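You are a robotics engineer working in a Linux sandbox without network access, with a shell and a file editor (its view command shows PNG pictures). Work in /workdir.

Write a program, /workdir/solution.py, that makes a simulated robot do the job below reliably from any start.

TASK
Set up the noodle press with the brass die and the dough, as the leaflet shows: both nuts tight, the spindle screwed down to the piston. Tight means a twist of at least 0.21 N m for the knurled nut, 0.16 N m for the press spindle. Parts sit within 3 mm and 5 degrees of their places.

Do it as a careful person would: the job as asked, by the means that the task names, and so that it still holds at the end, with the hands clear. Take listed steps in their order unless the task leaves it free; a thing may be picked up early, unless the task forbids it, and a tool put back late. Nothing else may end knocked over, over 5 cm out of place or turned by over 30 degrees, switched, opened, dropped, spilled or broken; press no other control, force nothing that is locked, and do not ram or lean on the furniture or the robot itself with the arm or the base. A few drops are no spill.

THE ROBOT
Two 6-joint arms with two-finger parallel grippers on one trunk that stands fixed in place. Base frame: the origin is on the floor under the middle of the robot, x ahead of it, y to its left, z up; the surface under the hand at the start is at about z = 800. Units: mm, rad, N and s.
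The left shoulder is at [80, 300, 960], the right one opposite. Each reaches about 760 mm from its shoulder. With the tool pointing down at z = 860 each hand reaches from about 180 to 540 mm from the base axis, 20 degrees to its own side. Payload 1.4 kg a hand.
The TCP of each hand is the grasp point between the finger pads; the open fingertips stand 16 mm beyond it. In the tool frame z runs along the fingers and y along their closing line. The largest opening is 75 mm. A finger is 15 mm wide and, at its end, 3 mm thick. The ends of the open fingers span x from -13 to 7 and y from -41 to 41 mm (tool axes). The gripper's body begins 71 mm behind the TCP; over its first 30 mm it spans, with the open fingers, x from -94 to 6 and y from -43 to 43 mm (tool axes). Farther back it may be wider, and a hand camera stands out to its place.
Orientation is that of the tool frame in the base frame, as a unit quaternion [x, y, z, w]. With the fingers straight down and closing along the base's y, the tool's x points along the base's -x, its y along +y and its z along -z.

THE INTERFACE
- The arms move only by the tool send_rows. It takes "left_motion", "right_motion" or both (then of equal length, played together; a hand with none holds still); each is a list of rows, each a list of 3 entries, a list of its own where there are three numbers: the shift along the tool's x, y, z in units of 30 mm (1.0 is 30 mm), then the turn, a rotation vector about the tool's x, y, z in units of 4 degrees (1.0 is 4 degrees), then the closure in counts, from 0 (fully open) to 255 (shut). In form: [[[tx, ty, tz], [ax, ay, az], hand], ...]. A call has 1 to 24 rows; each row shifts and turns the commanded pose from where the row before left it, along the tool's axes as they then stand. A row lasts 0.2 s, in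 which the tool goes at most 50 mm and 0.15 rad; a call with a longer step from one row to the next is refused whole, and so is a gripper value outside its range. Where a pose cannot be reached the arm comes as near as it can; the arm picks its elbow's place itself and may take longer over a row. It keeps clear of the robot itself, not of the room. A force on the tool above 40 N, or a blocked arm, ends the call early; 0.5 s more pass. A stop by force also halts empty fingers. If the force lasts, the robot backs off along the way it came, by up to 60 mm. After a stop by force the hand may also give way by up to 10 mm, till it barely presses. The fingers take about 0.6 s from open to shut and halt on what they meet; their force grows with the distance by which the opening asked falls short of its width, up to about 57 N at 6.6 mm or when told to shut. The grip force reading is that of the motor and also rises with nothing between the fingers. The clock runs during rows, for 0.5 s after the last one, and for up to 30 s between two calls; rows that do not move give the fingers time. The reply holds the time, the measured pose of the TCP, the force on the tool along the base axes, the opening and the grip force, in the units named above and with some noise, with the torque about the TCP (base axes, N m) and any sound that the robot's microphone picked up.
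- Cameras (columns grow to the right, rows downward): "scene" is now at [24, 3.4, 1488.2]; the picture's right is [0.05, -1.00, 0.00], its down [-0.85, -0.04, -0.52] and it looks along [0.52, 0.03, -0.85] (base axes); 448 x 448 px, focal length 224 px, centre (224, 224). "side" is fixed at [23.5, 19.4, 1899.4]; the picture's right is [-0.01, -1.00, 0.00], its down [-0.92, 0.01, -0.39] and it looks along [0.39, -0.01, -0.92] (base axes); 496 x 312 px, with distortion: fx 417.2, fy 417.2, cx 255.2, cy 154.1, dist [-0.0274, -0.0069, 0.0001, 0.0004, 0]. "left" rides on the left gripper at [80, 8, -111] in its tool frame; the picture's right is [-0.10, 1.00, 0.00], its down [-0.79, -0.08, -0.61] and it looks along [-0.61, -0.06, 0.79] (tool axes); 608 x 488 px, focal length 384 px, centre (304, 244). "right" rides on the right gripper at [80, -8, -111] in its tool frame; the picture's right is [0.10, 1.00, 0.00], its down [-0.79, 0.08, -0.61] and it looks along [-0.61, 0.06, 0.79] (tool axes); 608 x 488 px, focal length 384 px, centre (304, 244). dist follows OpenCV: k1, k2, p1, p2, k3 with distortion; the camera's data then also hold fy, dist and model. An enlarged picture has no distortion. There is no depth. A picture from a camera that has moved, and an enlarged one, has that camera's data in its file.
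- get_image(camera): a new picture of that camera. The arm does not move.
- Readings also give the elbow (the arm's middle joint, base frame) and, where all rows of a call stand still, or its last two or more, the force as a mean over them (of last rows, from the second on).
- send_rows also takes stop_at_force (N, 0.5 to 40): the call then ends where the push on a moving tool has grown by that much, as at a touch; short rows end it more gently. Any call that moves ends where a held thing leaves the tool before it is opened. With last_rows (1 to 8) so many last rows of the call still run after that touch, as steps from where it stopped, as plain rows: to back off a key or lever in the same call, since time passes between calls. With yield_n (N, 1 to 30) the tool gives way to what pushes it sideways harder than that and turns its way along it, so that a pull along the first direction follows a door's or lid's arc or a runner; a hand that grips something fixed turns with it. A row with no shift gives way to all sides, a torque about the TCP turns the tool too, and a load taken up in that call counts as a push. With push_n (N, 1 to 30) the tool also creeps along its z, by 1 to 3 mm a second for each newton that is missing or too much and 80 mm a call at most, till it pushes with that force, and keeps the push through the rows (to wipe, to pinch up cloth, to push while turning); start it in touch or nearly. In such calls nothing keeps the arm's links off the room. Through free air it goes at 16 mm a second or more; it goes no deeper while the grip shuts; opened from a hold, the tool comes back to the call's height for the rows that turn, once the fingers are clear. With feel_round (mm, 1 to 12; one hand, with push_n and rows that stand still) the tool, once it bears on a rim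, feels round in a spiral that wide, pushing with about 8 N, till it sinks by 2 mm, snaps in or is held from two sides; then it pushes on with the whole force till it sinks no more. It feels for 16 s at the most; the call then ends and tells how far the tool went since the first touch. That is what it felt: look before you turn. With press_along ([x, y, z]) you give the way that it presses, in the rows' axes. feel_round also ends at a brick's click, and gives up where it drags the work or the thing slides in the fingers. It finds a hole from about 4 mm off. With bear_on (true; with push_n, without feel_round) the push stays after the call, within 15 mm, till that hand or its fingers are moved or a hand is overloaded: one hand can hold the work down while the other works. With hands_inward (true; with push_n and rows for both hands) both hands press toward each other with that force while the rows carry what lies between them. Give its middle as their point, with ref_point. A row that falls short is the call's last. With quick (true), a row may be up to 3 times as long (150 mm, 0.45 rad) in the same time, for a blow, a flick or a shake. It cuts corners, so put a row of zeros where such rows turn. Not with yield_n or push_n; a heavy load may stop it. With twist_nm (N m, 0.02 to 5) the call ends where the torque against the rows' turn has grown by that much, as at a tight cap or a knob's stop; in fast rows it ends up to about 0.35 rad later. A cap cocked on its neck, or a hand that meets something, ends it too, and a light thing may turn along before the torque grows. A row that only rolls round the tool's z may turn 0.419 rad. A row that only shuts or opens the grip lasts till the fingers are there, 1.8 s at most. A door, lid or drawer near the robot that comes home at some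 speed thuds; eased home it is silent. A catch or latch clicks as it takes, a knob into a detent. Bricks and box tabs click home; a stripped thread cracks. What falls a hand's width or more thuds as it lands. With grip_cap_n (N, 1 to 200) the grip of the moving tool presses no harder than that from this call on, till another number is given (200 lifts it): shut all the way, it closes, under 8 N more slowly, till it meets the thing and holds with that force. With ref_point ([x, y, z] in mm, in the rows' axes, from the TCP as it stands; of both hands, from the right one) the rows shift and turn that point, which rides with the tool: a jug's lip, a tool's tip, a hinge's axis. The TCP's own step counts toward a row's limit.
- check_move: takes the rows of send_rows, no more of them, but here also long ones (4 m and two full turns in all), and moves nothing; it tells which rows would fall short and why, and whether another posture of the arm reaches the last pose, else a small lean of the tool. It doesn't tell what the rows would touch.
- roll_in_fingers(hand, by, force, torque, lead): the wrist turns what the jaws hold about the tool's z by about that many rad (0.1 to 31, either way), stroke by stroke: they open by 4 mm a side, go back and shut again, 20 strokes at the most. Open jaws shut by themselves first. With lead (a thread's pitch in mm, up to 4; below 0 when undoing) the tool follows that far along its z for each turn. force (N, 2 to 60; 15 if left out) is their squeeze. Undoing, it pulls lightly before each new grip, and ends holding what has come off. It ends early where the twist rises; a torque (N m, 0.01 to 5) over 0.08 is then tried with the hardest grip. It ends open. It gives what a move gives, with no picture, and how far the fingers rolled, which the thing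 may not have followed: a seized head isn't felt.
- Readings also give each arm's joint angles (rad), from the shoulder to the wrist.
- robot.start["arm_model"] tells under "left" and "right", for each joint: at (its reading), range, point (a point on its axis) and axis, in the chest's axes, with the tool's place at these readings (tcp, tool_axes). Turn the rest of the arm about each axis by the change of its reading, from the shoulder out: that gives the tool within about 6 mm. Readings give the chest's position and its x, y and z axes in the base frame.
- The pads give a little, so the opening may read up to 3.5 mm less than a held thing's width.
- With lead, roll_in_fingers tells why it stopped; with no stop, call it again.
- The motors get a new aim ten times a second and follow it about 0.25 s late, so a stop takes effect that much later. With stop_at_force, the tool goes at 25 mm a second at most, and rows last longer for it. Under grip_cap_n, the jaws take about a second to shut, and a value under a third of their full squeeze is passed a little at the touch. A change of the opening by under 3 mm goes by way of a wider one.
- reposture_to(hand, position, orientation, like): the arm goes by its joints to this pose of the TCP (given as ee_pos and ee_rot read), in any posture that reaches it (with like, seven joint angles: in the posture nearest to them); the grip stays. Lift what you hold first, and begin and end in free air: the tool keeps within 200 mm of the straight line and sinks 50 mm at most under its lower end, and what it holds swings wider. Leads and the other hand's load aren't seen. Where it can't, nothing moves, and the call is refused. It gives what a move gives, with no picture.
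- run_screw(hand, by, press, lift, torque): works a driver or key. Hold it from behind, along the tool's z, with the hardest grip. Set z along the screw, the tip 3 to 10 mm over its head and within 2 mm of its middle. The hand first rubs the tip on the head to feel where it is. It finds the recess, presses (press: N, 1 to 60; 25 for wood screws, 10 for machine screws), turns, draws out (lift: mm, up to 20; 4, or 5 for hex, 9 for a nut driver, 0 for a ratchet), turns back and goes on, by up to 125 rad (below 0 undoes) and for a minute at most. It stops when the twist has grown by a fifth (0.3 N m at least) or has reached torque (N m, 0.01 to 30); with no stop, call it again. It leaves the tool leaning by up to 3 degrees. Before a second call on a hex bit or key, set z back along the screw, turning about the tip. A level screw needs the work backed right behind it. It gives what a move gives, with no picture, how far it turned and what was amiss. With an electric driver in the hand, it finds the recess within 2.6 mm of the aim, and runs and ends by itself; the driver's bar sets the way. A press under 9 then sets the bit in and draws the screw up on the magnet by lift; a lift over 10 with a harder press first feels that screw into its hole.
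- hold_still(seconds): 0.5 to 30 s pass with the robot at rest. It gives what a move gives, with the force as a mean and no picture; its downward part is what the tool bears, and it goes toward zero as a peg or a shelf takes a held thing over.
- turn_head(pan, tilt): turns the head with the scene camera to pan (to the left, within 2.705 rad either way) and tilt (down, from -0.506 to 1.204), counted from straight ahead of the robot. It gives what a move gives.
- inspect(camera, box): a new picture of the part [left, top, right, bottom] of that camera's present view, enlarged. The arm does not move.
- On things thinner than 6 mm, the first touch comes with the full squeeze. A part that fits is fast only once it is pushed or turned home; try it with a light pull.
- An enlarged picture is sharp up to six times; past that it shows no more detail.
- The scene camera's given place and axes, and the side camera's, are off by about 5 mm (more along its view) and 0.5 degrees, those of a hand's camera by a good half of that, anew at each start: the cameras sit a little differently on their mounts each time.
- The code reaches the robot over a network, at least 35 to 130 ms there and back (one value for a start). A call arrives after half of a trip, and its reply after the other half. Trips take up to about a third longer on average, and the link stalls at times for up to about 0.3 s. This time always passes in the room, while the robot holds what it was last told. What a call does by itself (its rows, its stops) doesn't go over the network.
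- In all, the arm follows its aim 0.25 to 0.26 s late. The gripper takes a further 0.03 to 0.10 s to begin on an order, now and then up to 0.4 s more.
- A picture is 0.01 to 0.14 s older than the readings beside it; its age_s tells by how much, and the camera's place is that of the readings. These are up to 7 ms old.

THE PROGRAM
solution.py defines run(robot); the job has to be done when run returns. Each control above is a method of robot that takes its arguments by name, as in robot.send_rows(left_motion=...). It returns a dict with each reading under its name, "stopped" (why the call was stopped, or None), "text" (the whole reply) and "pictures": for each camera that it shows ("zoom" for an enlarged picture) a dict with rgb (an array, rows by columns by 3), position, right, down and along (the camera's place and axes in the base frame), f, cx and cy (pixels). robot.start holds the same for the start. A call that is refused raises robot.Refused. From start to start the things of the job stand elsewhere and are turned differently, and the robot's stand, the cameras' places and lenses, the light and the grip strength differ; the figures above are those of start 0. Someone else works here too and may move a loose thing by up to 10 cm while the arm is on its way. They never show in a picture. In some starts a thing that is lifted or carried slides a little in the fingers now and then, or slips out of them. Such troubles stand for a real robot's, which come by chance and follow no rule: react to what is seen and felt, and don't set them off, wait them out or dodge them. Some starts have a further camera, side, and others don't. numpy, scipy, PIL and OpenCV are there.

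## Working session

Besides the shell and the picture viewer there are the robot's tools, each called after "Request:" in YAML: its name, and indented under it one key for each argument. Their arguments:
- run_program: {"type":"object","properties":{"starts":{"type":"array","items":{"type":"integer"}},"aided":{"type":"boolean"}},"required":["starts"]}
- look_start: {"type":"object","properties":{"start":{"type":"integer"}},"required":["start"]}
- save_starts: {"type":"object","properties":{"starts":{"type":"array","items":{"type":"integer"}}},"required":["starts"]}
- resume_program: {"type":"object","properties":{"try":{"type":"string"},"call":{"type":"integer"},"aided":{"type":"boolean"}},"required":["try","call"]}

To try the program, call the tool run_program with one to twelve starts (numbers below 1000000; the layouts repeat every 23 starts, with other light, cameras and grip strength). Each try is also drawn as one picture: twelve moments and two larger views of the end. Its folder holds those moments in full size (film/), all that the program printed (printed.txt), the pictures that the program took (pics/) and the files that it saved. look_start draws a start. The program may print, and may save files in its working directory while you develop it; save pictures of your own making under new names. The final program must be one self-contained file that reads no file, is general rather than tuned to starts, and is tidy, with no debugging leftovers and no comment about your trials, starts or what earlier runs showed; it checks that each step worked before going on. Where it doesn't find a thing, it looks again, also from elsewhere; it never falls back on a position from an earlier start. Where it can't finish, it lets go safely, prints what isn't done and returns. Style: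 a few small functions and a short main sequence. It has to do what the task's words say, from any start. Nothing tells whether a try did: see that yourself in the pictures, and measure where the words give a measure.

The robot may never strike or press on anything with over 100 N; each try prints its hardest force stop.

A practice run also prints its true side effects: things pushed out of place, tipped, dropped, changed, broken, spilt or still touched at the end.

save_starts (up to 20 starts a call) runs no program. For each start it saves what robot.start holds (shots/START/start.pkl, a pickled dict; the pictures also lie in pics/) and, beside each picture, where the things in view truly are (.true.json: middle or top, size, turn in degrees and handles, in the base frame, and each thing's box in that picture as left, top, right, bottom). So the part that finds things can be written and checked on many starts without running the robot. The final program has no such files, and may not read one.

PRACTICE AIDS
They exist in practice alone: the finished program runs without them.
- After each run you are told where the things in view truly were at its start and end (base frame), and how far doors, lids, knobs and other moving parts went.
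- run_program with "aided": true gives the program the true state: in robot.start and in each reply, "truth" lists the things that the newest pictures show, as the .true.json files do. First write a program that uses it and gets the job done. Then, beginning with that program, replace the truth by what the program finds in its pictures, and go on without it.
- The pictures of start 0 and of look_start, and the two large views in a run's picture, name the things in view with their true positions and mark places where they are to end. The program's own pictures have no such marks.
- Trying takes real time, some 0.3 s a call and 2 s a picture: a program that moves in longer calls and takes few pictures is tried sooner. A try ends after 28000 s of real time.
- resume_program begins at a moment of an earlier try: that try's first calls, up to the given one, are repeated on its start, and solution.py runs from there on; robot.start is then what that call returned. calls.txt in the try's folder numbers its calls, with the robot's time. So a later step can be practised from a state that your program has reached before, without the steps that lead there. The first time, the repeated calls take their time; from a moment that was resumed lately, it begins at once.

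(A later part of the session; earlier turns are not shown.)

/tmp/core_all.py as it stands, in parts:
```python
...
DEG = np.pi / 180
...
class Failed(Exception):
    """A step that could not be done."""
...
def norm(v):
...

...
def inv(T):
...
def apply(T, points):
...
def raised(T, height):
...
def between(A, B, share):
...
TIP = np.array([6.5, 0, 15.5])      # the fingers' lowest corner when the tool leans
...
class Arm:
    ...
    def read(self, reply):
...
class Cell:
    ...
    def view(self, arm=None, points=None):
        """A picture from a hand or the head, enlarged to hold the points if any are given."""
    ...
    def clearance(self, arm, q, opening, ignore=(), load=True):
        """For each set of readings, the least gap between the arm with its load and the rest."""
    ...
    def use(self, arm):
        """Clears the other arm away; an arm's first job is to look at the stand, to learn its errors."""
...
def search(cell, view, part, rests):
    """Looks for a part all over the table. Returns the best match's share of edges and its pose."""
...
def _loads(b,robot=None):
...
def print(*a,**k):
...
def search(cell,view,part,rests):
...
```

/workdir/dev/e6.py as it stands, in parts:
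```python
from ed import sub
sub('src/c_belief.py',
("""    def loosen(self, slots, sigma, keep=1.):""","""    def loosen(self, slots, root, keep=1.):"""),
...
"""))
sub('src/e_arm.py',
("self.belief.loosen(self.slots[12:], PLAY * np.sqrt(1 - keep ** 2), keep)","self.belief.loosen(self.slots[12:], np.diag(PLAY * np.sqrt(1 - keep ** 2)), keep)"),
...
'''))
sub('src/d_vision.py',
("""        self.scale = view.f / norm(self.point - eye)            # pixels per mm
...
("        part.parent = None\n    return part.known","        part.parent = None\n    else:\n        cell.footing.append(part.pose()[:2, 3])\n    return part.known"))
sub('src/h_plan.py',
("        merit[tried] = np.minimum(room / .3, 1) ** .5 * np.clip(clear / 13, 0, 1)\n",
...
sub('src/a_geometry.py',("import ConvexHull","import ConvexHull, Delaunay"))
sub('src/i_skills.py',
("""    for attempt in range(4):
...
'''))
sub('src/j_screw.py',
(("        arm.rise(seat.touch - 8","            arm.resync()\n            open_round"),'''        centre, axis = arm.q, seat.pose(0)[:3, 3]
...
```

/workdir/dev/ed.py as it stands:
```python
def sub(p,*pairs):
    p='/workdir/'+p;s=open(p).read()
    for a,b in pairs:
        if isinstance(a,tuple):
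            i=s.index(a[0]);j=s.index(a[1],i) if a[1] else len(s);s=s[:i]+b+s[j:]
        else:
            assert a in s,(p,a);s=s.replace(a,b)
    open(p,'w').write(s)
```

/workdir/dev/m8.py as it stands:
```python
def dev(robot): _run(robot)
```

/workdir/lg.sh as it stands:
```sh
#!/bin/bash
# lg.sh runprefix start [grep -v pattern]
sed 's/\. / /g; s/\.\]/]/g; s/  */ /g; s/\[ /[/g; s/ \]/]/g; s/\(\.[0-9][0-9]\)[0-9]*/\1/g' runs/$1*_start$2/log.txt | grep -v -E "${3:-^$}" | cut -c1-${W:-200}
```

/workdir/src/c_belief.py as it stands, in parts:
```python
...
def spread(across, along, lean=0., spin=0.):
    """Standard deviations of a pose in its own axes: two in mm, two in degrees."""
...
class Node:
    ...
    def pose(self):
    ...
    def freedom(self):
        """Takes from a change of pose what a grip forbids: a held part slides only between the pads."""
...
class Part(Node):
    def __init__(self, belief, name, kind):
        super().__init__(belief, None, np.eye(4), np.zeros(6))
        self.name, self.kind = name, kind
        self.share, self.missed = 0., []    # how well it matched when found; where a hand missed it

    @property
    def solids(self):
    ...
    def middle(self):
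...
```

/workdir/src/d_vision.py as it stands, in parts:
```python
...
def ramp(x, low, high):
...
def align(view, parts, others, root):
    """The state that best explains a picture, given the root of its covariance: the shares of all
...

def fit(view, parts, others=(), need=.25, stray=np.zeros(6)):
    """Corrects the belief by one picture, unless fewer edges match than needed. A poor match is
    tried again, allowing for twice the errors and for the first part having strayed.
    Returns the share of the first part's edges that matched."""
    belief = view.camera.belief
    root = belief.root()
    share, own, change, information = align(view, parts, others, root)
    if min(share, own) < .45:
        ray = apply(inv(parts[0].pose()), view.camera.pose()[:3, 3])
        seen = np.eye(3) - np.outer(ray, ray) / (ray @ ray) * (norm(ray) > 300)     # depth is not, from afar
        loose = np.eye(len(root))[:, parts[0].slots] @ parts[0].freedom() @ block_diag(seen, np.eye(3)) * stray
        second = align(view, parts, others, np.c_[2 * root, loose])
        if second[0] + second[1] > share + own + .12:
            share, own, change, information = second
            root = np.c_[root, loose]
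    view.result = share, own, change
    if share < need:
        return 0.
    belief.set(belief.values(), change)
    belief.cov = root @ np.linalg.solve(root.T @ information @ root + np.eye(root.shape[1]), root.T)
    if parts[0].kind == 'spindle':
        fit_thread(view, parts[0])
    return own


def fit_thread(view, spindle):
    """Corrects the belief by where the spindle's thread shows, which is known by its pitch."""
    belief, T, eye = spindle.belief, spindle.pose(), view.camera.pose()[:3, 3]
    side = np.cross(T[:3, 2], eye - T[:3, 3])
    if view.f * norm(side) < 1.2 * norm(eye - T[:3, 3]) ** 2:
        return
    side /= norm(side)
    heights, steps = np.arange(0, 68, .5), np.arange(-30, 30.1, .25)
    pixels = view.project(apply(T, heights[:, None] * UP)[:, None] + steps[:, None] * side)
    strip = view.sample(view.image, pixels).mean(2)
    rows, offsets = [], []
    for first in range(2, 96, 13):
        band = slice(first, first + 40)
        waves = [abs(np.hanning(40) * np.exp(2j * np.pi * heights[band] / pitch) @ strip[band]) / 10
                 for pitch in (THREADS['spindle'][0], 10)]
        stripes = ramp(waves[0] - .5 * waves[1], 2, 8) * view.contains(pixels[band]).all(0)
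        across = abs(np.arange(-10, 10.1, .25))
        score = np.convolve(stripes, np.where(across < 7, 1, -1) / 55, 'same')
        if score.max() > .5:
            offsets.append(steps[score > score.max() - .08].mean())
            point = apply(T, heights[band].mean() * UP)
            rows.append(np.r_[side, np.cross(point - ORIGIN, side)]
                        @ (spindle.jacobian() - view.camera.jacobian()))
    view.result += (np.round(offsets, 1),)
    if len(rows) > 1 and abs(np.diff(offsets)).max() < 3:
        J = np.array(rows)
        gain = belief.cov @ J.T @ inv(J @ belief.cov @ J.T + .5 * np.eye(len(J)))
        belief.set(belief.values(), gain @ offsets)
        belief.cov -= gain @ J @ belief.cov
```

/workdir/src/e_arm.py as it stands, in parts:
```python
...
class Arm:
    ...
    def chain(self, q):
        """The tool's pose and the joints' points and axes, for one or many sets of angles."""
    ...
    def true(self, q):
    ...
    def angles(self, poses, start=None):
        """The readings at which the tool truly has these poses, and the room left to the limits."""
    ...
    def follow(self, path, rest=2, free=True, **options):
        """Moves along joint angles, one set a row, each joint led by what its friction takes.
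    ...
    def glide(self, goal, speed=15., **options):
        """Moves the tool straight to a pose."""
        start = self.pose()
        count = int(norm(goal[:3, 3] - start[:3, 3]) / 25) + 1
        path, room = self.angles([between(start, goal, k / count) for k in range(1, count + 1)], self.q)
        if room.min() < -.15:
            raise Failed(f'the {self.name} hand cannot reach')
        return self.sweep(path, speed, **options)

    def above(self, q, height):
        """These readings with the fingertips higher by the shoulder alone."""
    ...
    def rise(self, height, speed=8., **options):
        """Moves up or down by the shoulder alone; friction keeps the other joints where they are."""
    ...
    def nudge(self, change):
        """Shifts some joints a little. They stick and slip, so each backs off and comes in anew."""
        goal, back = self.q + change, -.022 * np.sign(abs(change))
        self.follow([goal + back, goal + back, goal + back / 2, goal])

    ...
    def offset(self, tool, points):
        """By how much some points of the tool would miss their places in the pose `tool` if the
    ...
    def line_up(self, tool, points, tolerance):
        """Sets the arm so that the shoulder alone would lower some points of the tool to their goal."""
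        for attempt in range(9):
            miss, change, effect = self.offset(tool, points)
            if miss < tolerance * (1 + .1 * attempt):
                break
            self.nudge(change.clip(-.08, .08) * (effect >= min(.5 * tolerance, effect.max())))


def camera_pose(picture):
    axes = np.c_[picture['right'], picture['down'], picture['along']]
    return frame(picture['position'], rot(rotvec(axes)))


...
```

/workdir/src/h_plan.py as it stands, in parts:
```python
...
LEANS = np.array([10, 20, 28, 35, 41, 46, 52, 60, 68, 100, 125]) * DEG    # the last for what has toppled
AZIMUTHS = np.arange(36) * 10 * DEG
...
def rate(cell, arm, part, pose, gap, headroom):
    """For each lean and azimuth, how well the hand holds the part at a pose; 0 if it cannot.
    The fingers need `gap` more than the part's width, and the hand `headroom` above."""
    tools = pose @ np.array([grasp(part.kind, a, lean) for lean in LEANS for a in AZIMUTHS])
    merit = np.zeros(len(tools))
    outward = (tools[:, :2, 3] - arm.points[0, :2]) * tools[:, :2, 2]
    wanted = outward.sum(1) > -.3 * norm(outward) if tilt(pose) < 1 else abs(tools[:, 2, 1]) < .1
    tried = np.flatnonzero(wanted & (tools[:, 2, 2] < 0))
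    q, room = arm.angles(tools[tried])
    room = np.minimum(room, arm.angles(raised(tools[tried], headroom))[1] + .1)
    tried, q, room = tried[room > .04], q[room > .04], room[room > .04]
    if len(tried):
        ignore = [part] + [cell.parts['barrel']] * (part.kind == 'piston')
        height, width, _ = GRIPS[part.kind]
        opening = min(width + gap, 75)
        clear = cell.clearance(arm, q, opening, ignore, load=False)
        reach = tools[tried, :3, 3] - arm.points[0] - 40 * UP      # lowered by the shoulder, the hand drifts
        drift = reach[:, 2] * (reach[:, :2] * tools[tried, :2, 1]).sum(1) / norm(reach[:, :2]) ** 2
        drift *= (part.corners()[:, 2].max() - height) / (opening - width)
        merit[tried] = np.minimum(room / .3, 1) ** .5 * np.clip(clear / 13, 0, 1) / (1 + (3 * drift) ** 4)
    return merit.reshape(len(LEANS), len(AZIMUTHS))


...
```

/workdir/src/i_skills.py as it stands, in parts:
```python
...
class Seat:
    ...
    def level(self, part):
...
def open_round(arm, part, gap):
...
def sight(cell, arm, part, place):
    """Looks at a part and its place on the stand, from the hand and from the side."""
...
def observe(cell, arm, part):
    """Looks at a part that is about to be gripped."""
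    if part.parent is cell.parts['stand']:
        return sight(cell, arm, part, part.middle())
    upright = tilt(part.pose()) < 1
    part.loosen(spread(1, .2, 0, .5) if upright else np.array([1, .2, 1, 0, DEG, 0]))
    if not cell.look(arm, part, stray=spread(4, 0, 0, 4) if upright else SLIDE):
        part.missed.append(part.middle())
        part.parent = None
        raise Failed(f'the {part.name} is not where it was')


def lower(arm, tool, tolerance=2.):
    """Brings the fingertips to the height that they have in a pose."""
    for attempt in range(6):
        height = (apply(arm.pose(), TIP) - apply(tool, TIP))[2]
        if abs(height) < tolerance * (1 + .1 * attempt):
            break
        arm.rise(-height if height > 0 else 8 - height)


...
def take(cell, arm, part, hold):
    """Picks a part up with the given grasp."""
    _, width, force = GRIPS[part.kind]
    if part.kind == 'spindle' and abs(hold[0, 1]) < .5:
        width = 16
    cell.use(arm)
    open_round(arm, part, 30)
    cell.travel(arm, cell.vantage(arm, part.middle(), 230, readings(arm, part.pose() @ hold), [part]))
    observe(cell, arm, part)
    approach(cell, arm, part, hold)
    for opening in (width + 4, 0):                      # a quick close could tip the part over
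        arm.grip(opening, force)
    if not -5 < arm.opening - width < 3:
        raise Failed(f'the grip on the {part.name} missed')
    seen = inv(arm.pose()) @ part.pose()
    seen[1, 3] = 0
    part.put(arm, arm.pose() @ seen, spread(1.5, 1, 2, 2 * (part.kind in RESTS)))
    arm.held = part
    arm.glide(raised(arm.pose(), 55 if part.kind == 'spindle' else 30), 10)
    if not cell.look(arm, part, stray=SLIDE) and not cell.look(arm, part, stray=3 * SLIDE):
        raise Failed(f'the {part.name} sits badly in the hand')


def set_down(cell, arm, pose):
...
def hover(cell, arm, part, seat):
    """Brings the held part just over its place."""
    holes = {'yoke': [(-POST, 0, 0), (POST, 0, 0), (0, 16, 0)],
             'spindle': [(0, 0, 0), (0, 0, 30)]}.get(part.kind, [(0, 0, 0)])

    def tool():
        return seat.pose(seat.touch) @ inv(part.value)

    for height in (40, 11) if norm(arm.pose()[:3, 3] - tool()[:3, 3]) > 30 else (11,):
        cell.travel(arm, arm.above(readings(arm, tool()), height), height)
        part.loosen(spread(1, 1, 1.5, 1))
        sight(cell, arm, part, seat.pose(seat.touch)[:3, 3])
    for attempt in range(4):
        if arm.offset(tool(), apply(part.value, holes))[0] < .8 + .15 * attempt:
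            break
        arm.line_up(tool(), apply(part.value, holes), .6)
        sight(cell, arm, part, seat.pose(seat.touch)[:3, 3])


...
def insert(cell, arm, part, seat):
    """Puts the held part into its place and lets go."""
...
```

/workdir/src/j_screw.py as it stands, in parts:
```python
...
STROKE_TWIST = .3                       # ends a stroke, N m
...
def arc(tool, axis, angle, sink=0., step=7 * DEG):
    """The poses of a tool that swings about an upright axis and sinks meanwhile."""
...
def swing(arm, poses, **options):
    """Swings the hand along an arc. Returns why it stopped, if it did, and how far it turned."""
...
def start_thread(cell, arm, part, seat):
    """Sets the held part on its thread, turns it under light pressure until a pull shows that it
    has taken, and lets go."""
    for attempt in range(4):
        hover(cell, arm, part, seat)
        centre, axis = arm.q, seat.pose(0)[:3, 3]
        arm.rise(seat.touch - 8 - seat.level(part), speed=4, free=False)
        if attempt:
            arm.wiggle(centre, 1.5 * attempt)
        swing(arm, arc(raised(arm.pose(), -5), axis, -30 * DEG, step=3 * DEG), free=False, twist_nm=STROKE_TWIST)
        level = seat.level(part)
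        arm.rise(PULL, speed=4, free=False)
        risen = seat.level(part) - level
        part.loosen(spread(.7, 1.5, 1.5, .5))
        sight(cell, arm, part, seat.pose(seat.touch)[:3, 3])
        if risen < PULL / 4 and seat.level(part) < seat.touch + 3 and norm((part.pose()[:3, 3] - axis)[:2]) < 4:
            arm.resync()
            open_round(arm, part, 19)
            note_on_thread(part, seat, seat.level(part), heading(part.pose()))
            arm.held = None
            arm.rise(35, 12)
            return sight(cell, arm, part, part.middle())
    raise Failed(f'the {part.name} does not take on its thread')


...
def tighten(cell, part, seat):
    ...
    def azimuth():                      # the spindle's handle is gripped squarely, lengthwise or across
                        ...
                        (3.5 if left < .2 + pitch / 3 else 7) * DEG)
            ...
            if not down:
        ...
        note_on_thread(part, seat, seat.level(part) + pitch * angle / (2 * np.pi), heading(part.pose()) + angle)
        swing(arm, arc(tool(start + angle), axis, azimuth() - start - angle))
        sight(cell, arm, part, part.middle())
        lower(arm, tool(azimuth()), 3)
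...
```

View /workdir/v/a.png

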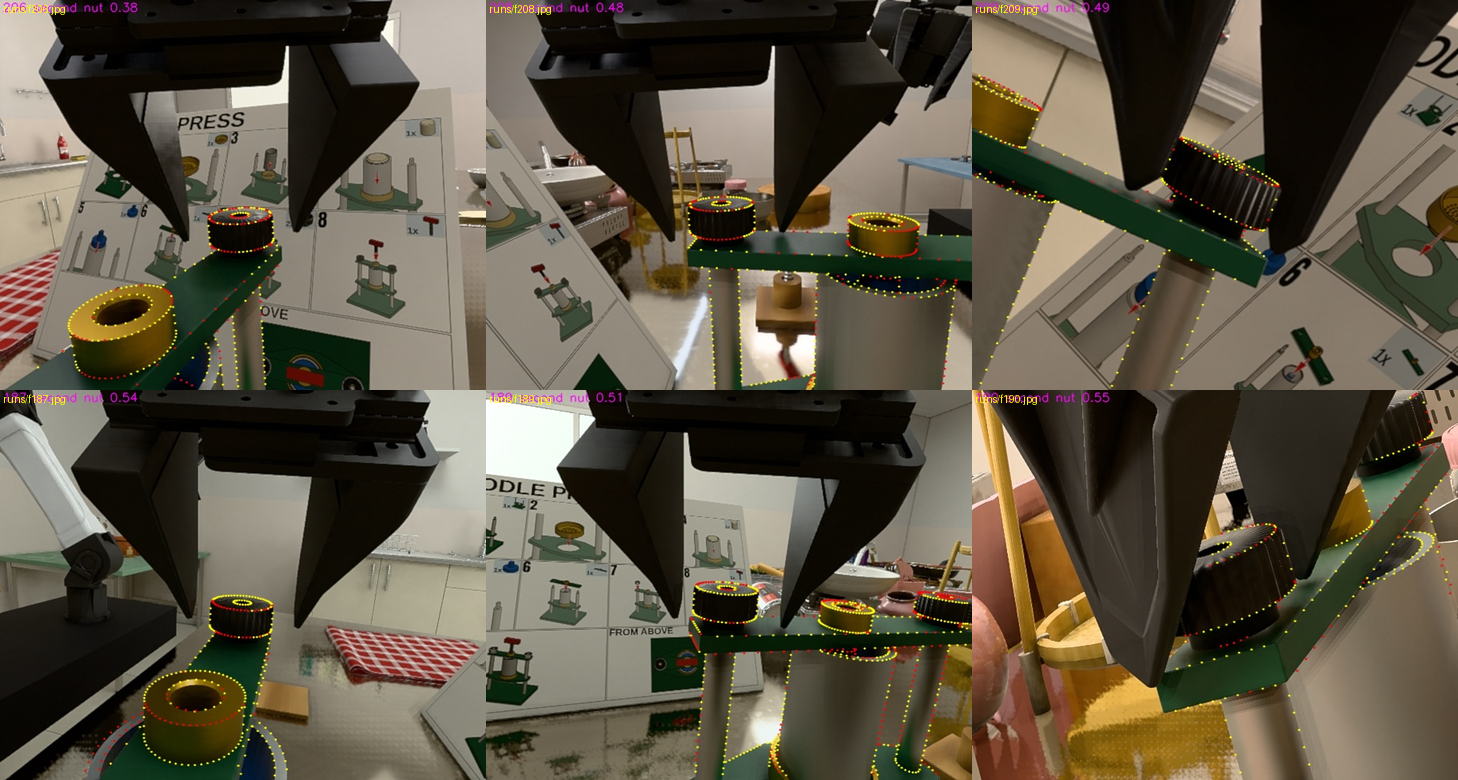

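```bash
cd /workdir; W=170 ./lg.sh 023 47 | awk '/CHECKPOINT spindle/{p=1} /STROKES/{if(p)exit} p' | grep -A4 "rise 20"; python3 - <<'E'
import glob,re,numpy as np
for cam in 'r','l','s':
    A=[]
    for f in glob.glob('/workdir/runs/023*/log.txt'):
        if 'start49' in f: continue
        for l in open(f):
            m=re.search(r'fit \d+ (\w) f(\d+) spindle.*\[([^\[\]]*)\]\s*$',l)
            if m and l.count('[')==(3 if 'spindle+' in l else 2) and {'r':int(m[2])<500,'l':int(m[2])>500 and m[1]!='s','s':m[1]=='s'}[cam]: A.append(np.array(m[3].split(),float))
    print(cam,len(A),'used',sum(len(a)>1 and abs(np.diff(a)).max()<3 for a in A),'empty',sum(len(a)<2 for a in A));print(*[' '.join('%g'%x for x in a)+' |' for a in A[::max(1,len(A)//14)]])
E
cat /tmp/d4a.txt /tmp/d4b.txt
```

```text
 1381 #709 rise 20.0 did 3.2 [4.8 5.8 0.3]
 1381 #710 fit 231 r f383 spindle+ q 0.50 own 0.77 z 2.3 [-0.2 0.7 0.7] [-1.8 1.2 0.8] [1.5 0.5 0.4 0.4 1.4 -4.8 0.6 4]
 1381 #711 fit 232 s f1242 spindle+ q 0.57 own 0.31 z 0.7 [-0.1 -0.1 -0] [0 0 -0.1] [-0.5 -0.4 0.5 0.5 -1.1 -0.5]
 1381 #712 fit 233 l f1628 spindle+ q 0.59 own 0.07 z 1.3 [0.1 -0.1 0.2] [0 0.1 0.2] [-3.6 -3.5 -3.1 -4.2 23.2 -2.2 -2.5 -9.7]
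 1392 #714 fit 234 r f383 spindle+ q 0.48 own 0.56 z 3.2 [0 -0.4 0.1] [-3.4 -0.2 0.3] [0.6 1 -6.2 0.9 -13.2 -8 -0.1 0.1]
--
 1466 #752 rise 20.0 did 3.2 [3.6 5.6 -0.2]
 1466 #753 fit 246 r f383 spindle+ q 0.52 own 0.86 z 2.5 [0 0.5 -0.1] [-2 1.7 1.3] [0.6 0.2 -0.6 0.2 1 -2.3 0.9 2.6]
 1466 #754 fit 247 s f1259 spindle+ q 0.57 own 0.39 z 0.5 [0 0 -0.1] [0 0 -0] [-0.4 0.4 0.1 -0.4 -0.2 0.2 0]
 1466 #755 fit 248 l f1628 spindle+ q 0.64 own 0.92 z 1.1W [0.3 -1.2 0.1] [-0.2 0.1 0.3] [0 0.2 0.2 -0.4 20.4 -21.8 -8.8]
 1474 #757 grip 75 -> 75.0 0.1 F [0.5 0.3 0.3]
r 340 used 137 empty 8
0.8 1.4 0.5 0.1 0 | 1.2 0.4 -1.8 -0.2 0.2 -1 0.6 | 0.4 0.4 | 1.4 1.2 1.4 0.8 0.5 0 | -0.1 -0.5 -0.8 -0.9 -2.1 -0.6 23.5 22.2 | 0.5 0.2 0.2 0.1 0 | 1.1 1.1 1.2 1.6 1.8 1.6 -8.1 3.5 | 2 0 0.4 -0.4 | 0 0.1 1.9 -1.6 0.4 0.6 11.7 1.1 | -5.7 -0.9 -9.7 -8.5 0.1 0 0 | 1.4 0.5 0.6 0.6 0.4 | 1.1 4 0.2 0 | -0.5 -0.6 -0.5 0.6 1.8 23 23.2 | 0.4 0.2 0.5 -0.1 0 -18.8 -23.2 -12.1 | 0.4 -0.2 -0.1 23.8 5.4 -1.1 -1 |
l 295 used 108 empty 10
-19 -2.1 -3.2 -2.2 -12.5 | 0.5 0.1 -0.5 -0.9 | 2.2 2.2 1.9 1.1 19.9 -12.9 | 1.1 0.4 1.1 0.6 0.4 -3.6 2.9 -15.8 | -0.1 0.8 0.9 2.9 5.6 0.5 0.4 | -2 -1.8 -1.5 -1.4 -1.1 -0.9 -1.1 | 0.8 0.5 0.2 0.4 0.5 0.5 | 0.2 -0.4 -1.1 -1.1 -1.8 -2.1 -2.6 -3 | -1.5 -1.5 -1.6 -1.6 | 2.5 2.4 2 2.1 1.9 19.5 1.9 2 | -2.9 -2.8 -2.4 -2 -1.5 -1.1 1 | -0.2 0 -23.2 | 23.9 3.7 0.1 | -5.2 -4.6 -3.5 -3 -1.2 -0.1 -3.8 1.6 | 1.4 1.9 0.8 0.6 0.4 0.4 |
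s 146 used 120 empty 22
0.5 0.5 0.4 | 0.6 0.2 -0.2 | 0.6 0.4 0.4 | 0.5 0.6 0.2 -0.2 | -1.2 -0.1 | 0.4 1.2 | 0.6 0.5 0.5 0.6 0.8 0.6 0.6 | -6.1 -6 | 0.8 1.4 0 0 0 0.6 0 -0.1 | -0.2 -0.6 -0.4 -0.5 -0.5 | -0.9 -0.4 0 0.4 1 | 0.4 0.1 2.2 | 0.5 0.1 -0.4 -0.4 -0.8 -0.6 -1.1 -2 | 1.6 1.2 | 0.2 |
65 52s sta 64 lea?59 blo 55 spi 58r1 yok 71 die 68 boa 79 pis 64 nut 75 sec 74 bar 83 spa 66 dou 75 nuts 239
52 55s sta 72 lea?68 blo 70 spi 68 yok 68 die 64 boa 58 pis 69 nut 80 sec 66 bar 87 spa 70 dou 72r9 nuts 165
```

```bash
cd /workdir; python3 - <<'E'
import sys;sys.path.insert(0,'dev')
from ed import sub
sub('src/d_vision.py',
(("def fit(view","    view.result = share"),'''def leeway(view, part, stray):
    """The root of the covariance that a part adds by straying; from afar its depth cannot be told."""
    ray = apply(inv(part.pose()), view.camera.pose()[:3, 3])
    seen = np.eye(3) - np.outer(ray, ray) / (ray @ ray) * (norm(ray) > 300 and stray[2] > 0)
    return np.eye(len(part.belief.cov))[:, part.slots] @ part.freedom() @ block_diag(seen, np.eye(3)) * stray


def fit(view, parts, others=(), need=.25, stray=np.zeros(6)):
    """Corrects the belief by one picture, unless fewer edges match than needed. A poor match is tried
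    again, allowing for twice the errors and for the first part having strayed, then for the stand too.
    Returns the share of the first part's edges that matched."""
    belief = view.camera.belief
    root = prior = belief.root()
    share, own, change, information = align(view, parts, others, root)
    loose = [leeway(view, parts[0], stray)] * int(min(share, own) < .45)
    loose += [np.c_[loose[0], leeway(view, part, spread(5, 0, 0, 5))]
              for part in parts if part.kind == 'stand' and share < .33]
    for extra in loose:
        second = align(view, parts, others, np.c_[2 * prior, extra])
        if second[0] + second[1] > share + own + .12:
            share, own, change, information = second
            root = np.c_[prior, extra]
'''),
(("    if len(rows) > 1 and abs(np.diff(offsets))","        gain = belief.cov @ J.T"),
'''    agree = abs(offsets - np.median(offsets or [0])) < 2.5
    if agree.sum() > max(1, len(rows) / 2):
        J, offsets = np.array(rows)[agree], np.array(offsets)[agree]
'''))
sub('src/e_arm.py',
("""        path, room = self.angles([between(start, goal, k / count) for k in range(1, count + 1)], self.q)
        if room.min() < -.15:
            raise Failed(f'the {self.name} hand cannot reach')
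""","""        path, _ = self.angles([between(start, goal, k / count) for k in range(1, count + 1)], self.q)
"""),
('"""Moves the tool straight to a pose."""','"""Moves the tool straight to a pose, or as near as the joints allow."""'),
(("        for attempt in range(9):","\n\ndef camera_pose"),'''        level = apply(self.pose(), TIP)[2]
        for attempt in range(9):
            miss, change, effect = self.offset(tool, points)
            if miss < tolerance * (1 + .1 * attempt):
                break
            q = self.q + change.clip(-.08, .08) * (effect >= min(.5 * tolerance, effect.max()))
            sunk = level - apply(self.chain(self.true(q))[0], TIP)[2]
            self.nudge((self.above(q, sunk) if abs(sunk) > 3 else q) - self.q)
'''))
sub('src/i_skills.py',("'spindle': [(0, 0, 0), (0, 0, 30)]","'spindle': [(0, 0, 0), (0, 0, 20)]"))
sub('src/j_screw.py',
("seat.level(part) < seat.touch + 3 and","seat.level(part) < seat.touch + 5 and"),
("""            return sight(cell, arm, part, part.middle())
    raise""","""            return sight(cell, arm, part, part.middle())
        swing(arm, arc(arm.pose(), axis, 35 * DEG, -3, 4 * DEG), free=False, twist_nm=2 * STROKE_TWIST)
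        arm.rise(10, free=False)
    raise"""),
("""        swing(arm, arc(tool(start + angle), axis, azimuth() - start - angle))
""","""        for lift in (3, 9):                             # the fingertips may have sunk to the yoke
            now = start + (np.arctan2(*arm.pose()[1::-1, 2]) - start + np.pi) % (2 * np.pi) - np.pi
            if not swing(arm, arc(raised(tool(now), lift), axis, azimuth() - now, lift))[0]:
                break
"""))
sub('src/h_plan.py',
("""    return merit.reshape(len(LEANS), len(AZIMUTHS))
""","""    for hand, way in part.grasps:                           # a grasp that came to nothing counts less
        merit *= 1 - .4 * (hand is arm) * (tools[:, :3, 2] @ way > .95)
    return merit.reshape(len(LEANS), len(AZIMUTHS)) * (1 - .4 * ramp(-arm.side * pose[1, 3], 120, 320))
"""))
sub('src/c_belief.py',
("""# how well it matched when found; where a hand missed it
""","""# how well it matched when found; where a hand missed it
        self.grasps = []                    # the hands and directions with which picking it up failed
"""))
sub('src/i_skills.py',
("""    cell.use(arm)
    open_round(arm, part, 30)
""","""    part.grasps.append((arm, (part.pose() @ hold)[:3, 2]))
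    cell.use(arm)
    open_round(arm, part, 30)
"""),
("""        raise Failed(f'the {part.name} sits badly in the hand')
""","""        raise Failed(f'the {part.name} sits badly in the hand')
    part.grasps.pop()
"""))
E
sleep 280; cat /tmp/d4a.txt /tmp/d4b.txt
```

```text
65 52s sta 64 lea?59 blo 55 spi 58r1 yok 71 die 68 boa 79 pis 64 nut 75 sec 74 bar 83 spa 66 dou 75 nuts 239
47 64s sta 63 lea 64 blo 62 spi 70 yok 61 die 70 boa 75 pis 67 nut 70 sec 67 bar 84 spa 64 dou 73 nuts 156
48 71s sta 67 lea?62 blo 65 spi 74 yok 65 die 73 boa 75 pis 68 nut 77 sec 71 bar 87 spa 72 dou 74 nuts 207
49 64s sta 69 lea?64 blo 68 spi 72 yok 70 die 83 boa 79 pis 73 nut 79 sec 78 bar 80 spa 71 dou 72 nuts 316
54 64s sta 60 lea?58 blo 60 spi 64r1 yok 70 die 68 boa 59 pis 69 nut 80 sec 79 bar 83 spa 67 dou 74 nuts 139
52 55s sta 72 lea?68 blo 70 spi 68 yok 68 die 64 boa 58 pis 69 nut 80 sec 66 bar 87 spa 70 dou 72r9 nuts 165
60 65s sta 65 lea?64 blo 65 spi 68 yok 54 die 62 boa 88 pis 69 nut 75 sec 54 bar 75 spa 62 dou 81 nuts 212
61 91s sta 69 lea?58 blo 59 spi 65 yok 69 die 75 boa?66 pis 71 nut 81 sec 71 bar 84 spa 73 dou 78r30 nuts 294
62 69s sta 56 lea 48 blo 65 spi 66 yok 57 die 65 boa 81 pis 52 nut 74 sec 71 bar 70 spa 61 dou 71 nuts 77
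63 72s sta 63 lea?55 blo 49 spi 68 yok 56 die 57 boa 78 pis 65 nut 76 sec 56 bar 59 spa 57r1 dou 68 nuts 188
```

```bash
cd /workdir; W=150 ./lg.sh 023 49 | awk '/ASIDE/{p=1} p' | grep -v "fit.*stand" | head -50; ls runs/023_start49/film | tr '\n' ' '
```

```text
 1675 #847 ASIDE spindle
 1686 #850 fit 279 r f383 spindle q 0.71 own 0.71 z 1.1W [-0.3 2.6 -4.6] [2 0.4 1.2 1 1 0.9]
 1692 #852 rise -20.5 did -11.8 [0 -0.7 4.9]
 1693 #853 grip 75 -> 75.2 0.1 F [-0.5 -0.6 1.5]
 1703 #856 CHECKPOINT spindle_856
 1703 #865 SURVEY 28s stand 67 [404 -73] spindle 26 [469 395] spindle 49 [321 -226] unknown []
 1703 #866 PLAN spindle 0.07 right 60 
 1743 #868 grip 75 -> 75.2 0.0 F [0.2 -0.1 -1]
 1750 #871 fit 281 r f383 spindle q 0.57 own 0.57 z 1.5 [-1.7 0.7 1.1] [0.8 1.4 1.5 0.6 0.6 0 0 0]
 1757 #873 fit 282 r f383 spindle q 0.51 own 0.51 z 0.8W [-2.8 0.8 1.7] [0.2 0.1 0 0 0 0 0 0]
 1764 #876 line_up 3 4.6 -> 1.7
 1764 #877 fit 283 r f383 spindle q 0.68 own 0.68 z 1.1W [0.8 2.2 -5.7] [-0.1 -0.1 -0.1 -0.4 -0.4 -0.2 -0.2]
 1774 #883 STOP stopped in row 5 (right hand): the force on the tool passed its limit 
 1775 #884 lower 7 [2.4 19.3 34.2]
 1775 #885 fit 284 r f383 spindle q 0.29 own 0.29 z 1.5 [-9.5 -1.3 1.6] [8 8.4 8.5 8.6 8.6 8.6 8.6]
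 1793 #894 line_up 9 37.7 -> 26.9
 1798 #897 STOP stopped in row 5 (right hand): the force on the tool passed its limit 
 1801 #899 STOP stopped in row 6 (right hand): the force on the tool passed its limit 
 1804 #901 STOP stopped in row 7 (right hand): the arm was blocked (forearm on somethi
 1806 #903 STOP stopped in row 5 (right hand): the arm was blocked (forearm on somethi
 1807 #904 lower 10 [24.4 -1.2 78.9]
 1807 #905 fit 285 r f383 spindle q 0.36 own 0.36 z 2.7W [-2.8 -7.9 9.4]
 1825 #914 line_up 9 33.6 -> 44.8
 1827 #915 STOP stopped in row 6 (right hand): the arm was blocked (forearm on somethi
 1830 #917 STOP stopped in row 5 (right hand): the arm was blocked (forearm on somethi
 1832 #919 STOP stopped in row 6 (right hand): the arm was blocked (forearm on somethi
 1835 #921 STOP stopped in row 6 (right hand): the arm was blocked (forearm on somethi
 1837 #923 STOP stopped in row 7 (right hand): the arm was blocked (forearm on somethi
 1840 #925 STOP stopped in row 5 (right hand): the arm was blocked (forearm on somethi
 1841 #926 lower 12 [40.3 -30.5 102.7]
 1841 #927 fit 286 r f383 spindle q 0.45 own 0.45 z 1.3 [-1.2 -0.3 1.2]
 1859 #936 line_up 9 10.7 -> 17.8
 1860 #937 STOP stopped in row 5 (right hand): the arm was blocked (forearm on somethi
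 1863 #939 STOP stopped in row 5 (right hand): the arm was blocked (forearm on somethi
 1865 #941 STOP stopped in row 5 (right hand): the arm was blocked (forearm on somethi
 1868 #943 STOP stopped in row 5 (right hand): the arm was blocked (forearm on somethi
 1870 #945 STOP stopped in row 5 (right hand): the arm was blocked (forearm on somethi
 1873 #947 STOP stopped in row 5 (right hand): the arm was blocked (forearm on somethi
 1874 #948 lower 12 [37 -30.3 100]
 1874 #949 fit 287 r f383 spindle q 0.53 own 0.53 z 1.6W [4.5 2.6 3.3]
 1892 #958 line_up 9 16.3 -> 19.1
 1893 #959 grip 60 -> 59.8 0.1 F [-0.2 -1.6 1]
 1894 #960 grip 0 -> 0.0 41.3 F [-0.2 -1.5 0.7]
 1894 #960 PRINT trouble: the grip on the spindle missed
 1896 #961 grip 30.0 -> 30.1 0.1 F [0.2 -2 0.2]
 1906 #964 CHECKPOINT spindle_964
 1906 #973 SURVEY 3s unknown []
 1906 #974 PLAN spindle 0.02 right 60 
 1922 #976 grip 75 -> 74.5 0.1 F [-0.4 -1 0.5]
 1929 #979 fit 289 r f383 spindle q 0.38 own 0.38 z 1.2W [-2 0.4 -1.6] [-4.4 -4 -3.2 -2.9 -2.8 -2.2 -2.4 -1.5]
00_0s.png 01_127s.png 02_277s.png 03_512s.png 04_789s.png 05_1012s.png 06_1260s.png 07_1494s.png 08_1717s.png 09_2011s.png 10_2166s.png 11_2180s.png 
```

View /workdir/runs/023_start49/film.png

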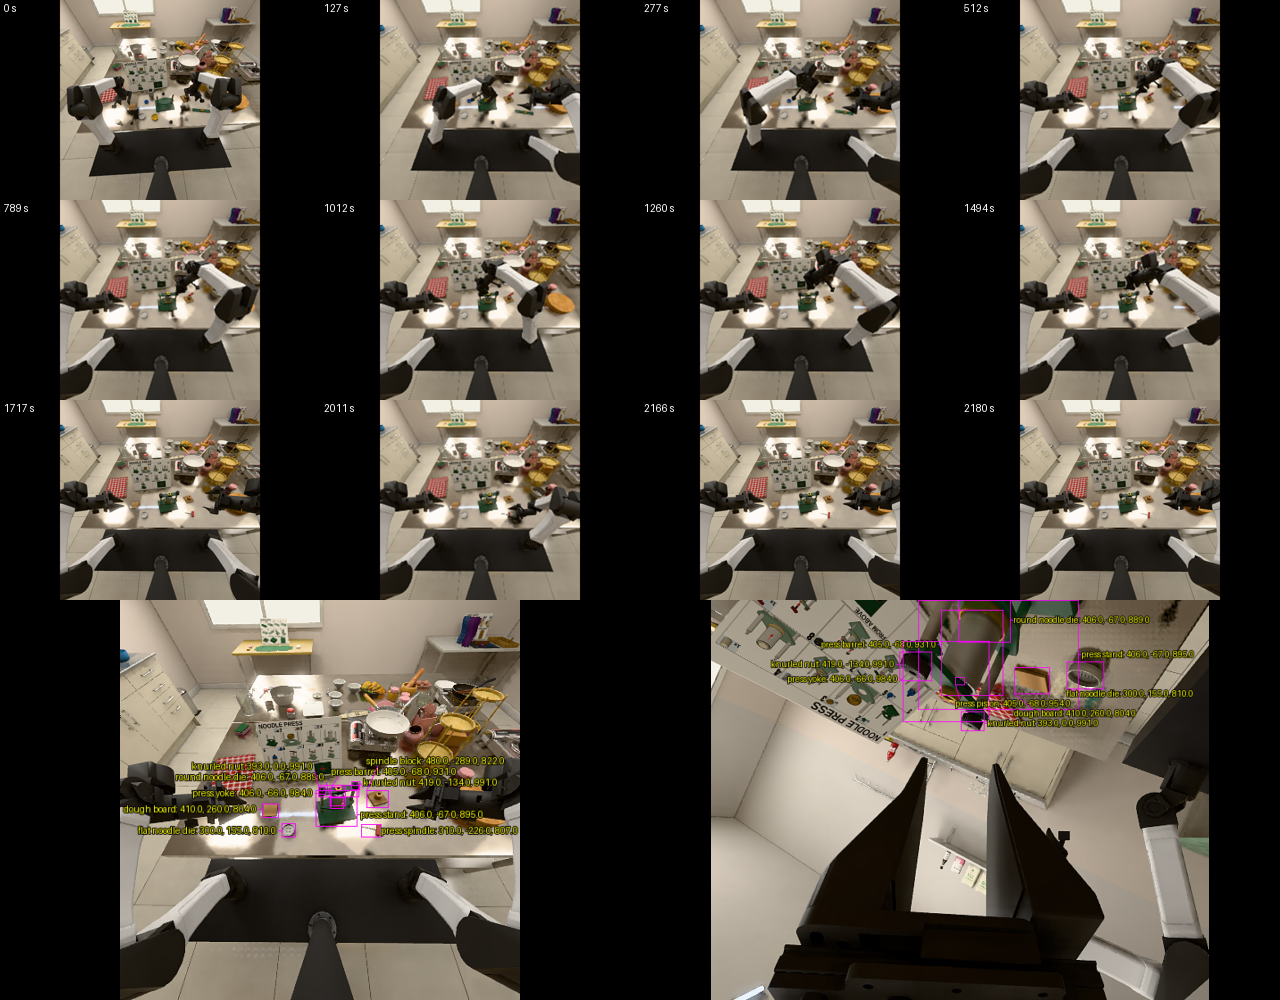

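```bash
cd /workdir/dev; cat > j3.py <<'E'
from lib import *
import builtins
cell,_=_loads(open('/workdir/runs/023_start49/ck_spindle_964.pkl','rb').read());arm=cell.arms[1]
J=np.loadtxt('/workdir/runs/023_start49/joints.txt')
for n in (852,877,880,882,885,904,926,948):
    r=J[J[:,0]<=n][-1];q=r[8:14];T,P,A=arm.chain(arm.true(q))
    builtins.print(n,q.round(2),'tip',T[:3,3].round(),T[:3,2].round(2),T[:3,0].round(2),'joints',*P[2:].round(),'clear',cell.clearance(arm,q[None],75,[cell.parts['spindle']]).round(),r[14:17])
builtins.print(arm.range.T)
E
python3 j3.py
```

```text
852 [-0.44  0.29  2.33  0.69  1.19  1.35] tip [ 303. -306.  826.] [ 0.    0.43 -0.91] [0.23 0.88 0.42] joints [ 148. -344. 1212.] [ 305. -422. 1031.] [ 326. -432.  950.] [ 292. -400.  926.] clear [5.] [ 0.  -0.7  4.9]
877 [-0.5   0.23  2.38  0.54  1.08  1.24] tip [ 320. -314.  837.] [ 0.2   0.44 -0.88] [0.1  0.88 0.46] joints [ 132. -341. 1216.] [ 286. -428. 1037.] [ 317. -445.  961.] [ 290. -411.  932.] clear [15.] [-0.2  0.4  1. ]
880 [-0.52  0.44  2.36  0.6   0.9   1.23] tip [ 305. -288.  823.] [ 0.12  0.66 -0.74] [0.21 0.71 0.67] joints [ 176. -369. 1198.] [ 295. -441.  987.] [ 308. -448.  904.] [ 280. -406.  890.] clear [5.] [-7.8 -2.2 23.7]
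882 [-0.56  0.49  2.34  0.65  0.83  1.16] tip [ 304. -290.  827.] [ 0.14  0.72 -0.68] [0.2  0.65 0.73] joints [ 183. -380. 1192.] [ 294. -453.  977.] [ 302. -458.  894.] [ 276. -412.  884.] clear [4.] [-10.7  -5.4  32.1]
885 [-0.59  0.5   2.33  0.69  0.76  1.11] tip [ 307. -292.  840.] [ 0.19  0.76 -0.62] [0.19 0.59 0.78] joints [ 182. -385. 1190.] [ 291. -462.  976.] [ 296. -465.  892.] [ 273. -417.  887.] clear [8.] [-2.2 -2.   6.8]
904 [-0.69  0.72  2.17  1.07  0.49  0.81] tip [ 318. -309.  877.] [ 0.31  0.9  -0.3 ] [0.21 0.24 0.95] joints [ 210. -429. 1156.] [ 300. -507.  934.] [ 277. -486.  856.] [ 268. -438.  875.] clear [3.] [ 0.1 -1.3  0.6]
926 [-0.69  0.86  1.92  1.53  0.55  0.79] tip [ 335. -327.  904.] [ 0.18  0.97 -0.18] [0.45 0.08 0.89] joints [ 230. -445. 1129.] [ 337. -537.  920.] [ 295. -500.  858.] [ 291. -458.  889.] clear [11.] [-1.1 -0.8  1.3]
948 [-0.69  0.86  1.92  1.53  0.59  0.82] tip [ 330. -326.  902.] [ 0.15  0.97 -0.19] [0.48 0.1  0.87] joints [ 230. -445. 1129.] [ 337. -537.  920.] [ 295. -501.  858.] [ 290. -458.  888.] clear [10.] [ 0.6 -0.5  0.3]
[[-2.58 -1.54  0.03 -1.54  0.03 -2.06]
 [ 3.02  2.06  3.05  1.54  3.11  2.06]]
```

```bash
cd /workdir; grep -l "slipped" runs/*/log.txt; python3 - <<'E'
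import sys;sys.path.insert(0,'dev')
from ed import sub
sub('src/i_skills.py',
("""    for attempt in range(6):
        height = (apply(arm.pose(), TIP) - apply(tool, TIP))[2]
        if abs(height) < tolerance * (1 + .1 * attempt):
            break
        arm.rise(-height if height > 0 else 8 - height)
""","""    before = np.inf
    for attempt in range(6):
        height = (apply(arm.pose(), TIP) - apply(tool, TIP))[2]
        if abs(height) < tolerance * (1 + .1 * attempt):
            break
        if 6 < before < height + 2 or arm.rise(-height if height > 0 else 8 - height):
            raise Failed(f'something is in the way of the {arm.name} hand')
        before = height if attempt and height > 0 else np.inf
"""),
("""        width = 16
    part.grasps""","""        width = 16
    lowest = apply(part.pose() @ hold, [TIP, TIP - (9.5, 0, 0)])[:, 2].min() - cell.table.pose()[2, 3]
    hold = inv(part.pose()) @ raised(part.pose() @ hold, max(0, 4.5 - lowest))
    part.grasps"""))
sub('src/e_arm.py',
("        self.follow([goal + back, goal + back, goal + back / 2, goal])","        return self.follow([goal + back, goal + back, goal + back / 2, goal])"),
("""            self.nudge((self.above(q, sunk) if abs(sunk) > 3 else q) - self.q)
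""","""            if self.nudge((self.above(q, sunk) if abs(sunk) > 3 else q) - self.q):
                break
"""))
E
python3 build.py dev/m8.py; timeout 550 python3 dev/sim.py 11 10 >/dev/null 2>&1; grep -E "PRINT|Trace|Error|DONE" /tmp/simrun/log.txt | cut -c1-150 | head -30; cat dev/sim.py | head -30
```

```text
runs/022_start23/log.txt
   40 #49 DONE die [ 0.  0. 79.] tilt 0.0
   69 #89 DONE barrel [ 0.  0. 88.] tilt 0.0
   90 #123 DONE dough [ 0.  0. 88.] tilt 0.0
  117 #162 DONE piston [  0.   0. 136.] tilt 0.0
  146 #201 DONE yoke [  0.    0.  174.3] tilt 0.0
  191 #259 DONE nut [ -0.    0.  178.9] tilt 0.0
  244 #319 DONE second nut [  0.    0.  178.9] tilt 0.0
  375 #456 DONE spindle [  0.    0.  168.4] tilt 0.0
"offline smoke test: a kinematic fake robot with blank pictures"
import sys,os,pickle,json,numpy as np
from scipy.spatial.transform import Rotation as Rot
os.makedirs('/tmp/simrun',exist_ok=True);os.chdir('/tmp/simrun')
G={'__name__':'solution'};exec(compile(open('/workdir/solution.py').read(),'/workdir/solution.py','exec'),G)
class R:
    class Refused(Exception): pass
    def __init__(s,n):
        s.start=pickle.load(open(f'/workdir/shots/{n}/start.pkl','rb'));s.start.pop('truth',0);s.st={k:v for k,v in s.start.items() if k not in('pictures','arm_model','text')}
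        th={}
        for f in ('scene','left','right','side'):
            p=f'/workdir/shots/{n}/pics/000_{f}.true.json'
            if os.path.exists(p):
                for t in json.load(open(p))['things']: th[t['name'],tuple(t['centre'])]=t
        s.truth=list(th.values());s.T={h:G['frame'](s.st[h+'_ee_pos'],Rot.from_quat(s.st[h+'_ee_rot']).as_matrix()) for h in('left','right')}
        s.M={h:np.linalg.inv(s.T[h])@G['camera_pose'](s.start['pictures'][h]) for h in s.T}
    def rep(s):
        for h,T in s.T.items(): s.st[h+'_ee_pos']=T[:3,3];s.st[h+'_ee_rot']=Rot.from_matrix(T[:3,:3]).as_quat()
        return dict(s.st,text='')
    def send_rows(s,**k):
        for h in s.T:
            for t,a,c in k.get(h+'_motion',[]):
                assert np.linalg.norm(t)*30<=50 and np.linalg.norm(a)*4*np.pi/180<=.15
                s.T[h]=s.T[h]@G['frame'](np.array(t)*30,G['rot'](np.radians(a)*4));s.st[h+'_opening']=75*(1-c/255) if c<255 else send_hook(s,h);s.st['time_s']+=.2
        s.st['time_s']+=.5;s.st['stopped']=None
        for h in s.T: s.st[h+'_ft_torque']=[0,0,1.]
        if 'twist_nm' in k and TIGHT and TIGHT[-1][1].level(TIGHT[-1][0])<TIGHT[-1][1].rest and not CELL[-1].busy.held: s.st['stopped']='twist'
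        r=s.rep();s.st['stopped']=None;return r
    def turn_head(s,**k): return s.rep()
    def hold_still(s,**k): return s.rep()
```

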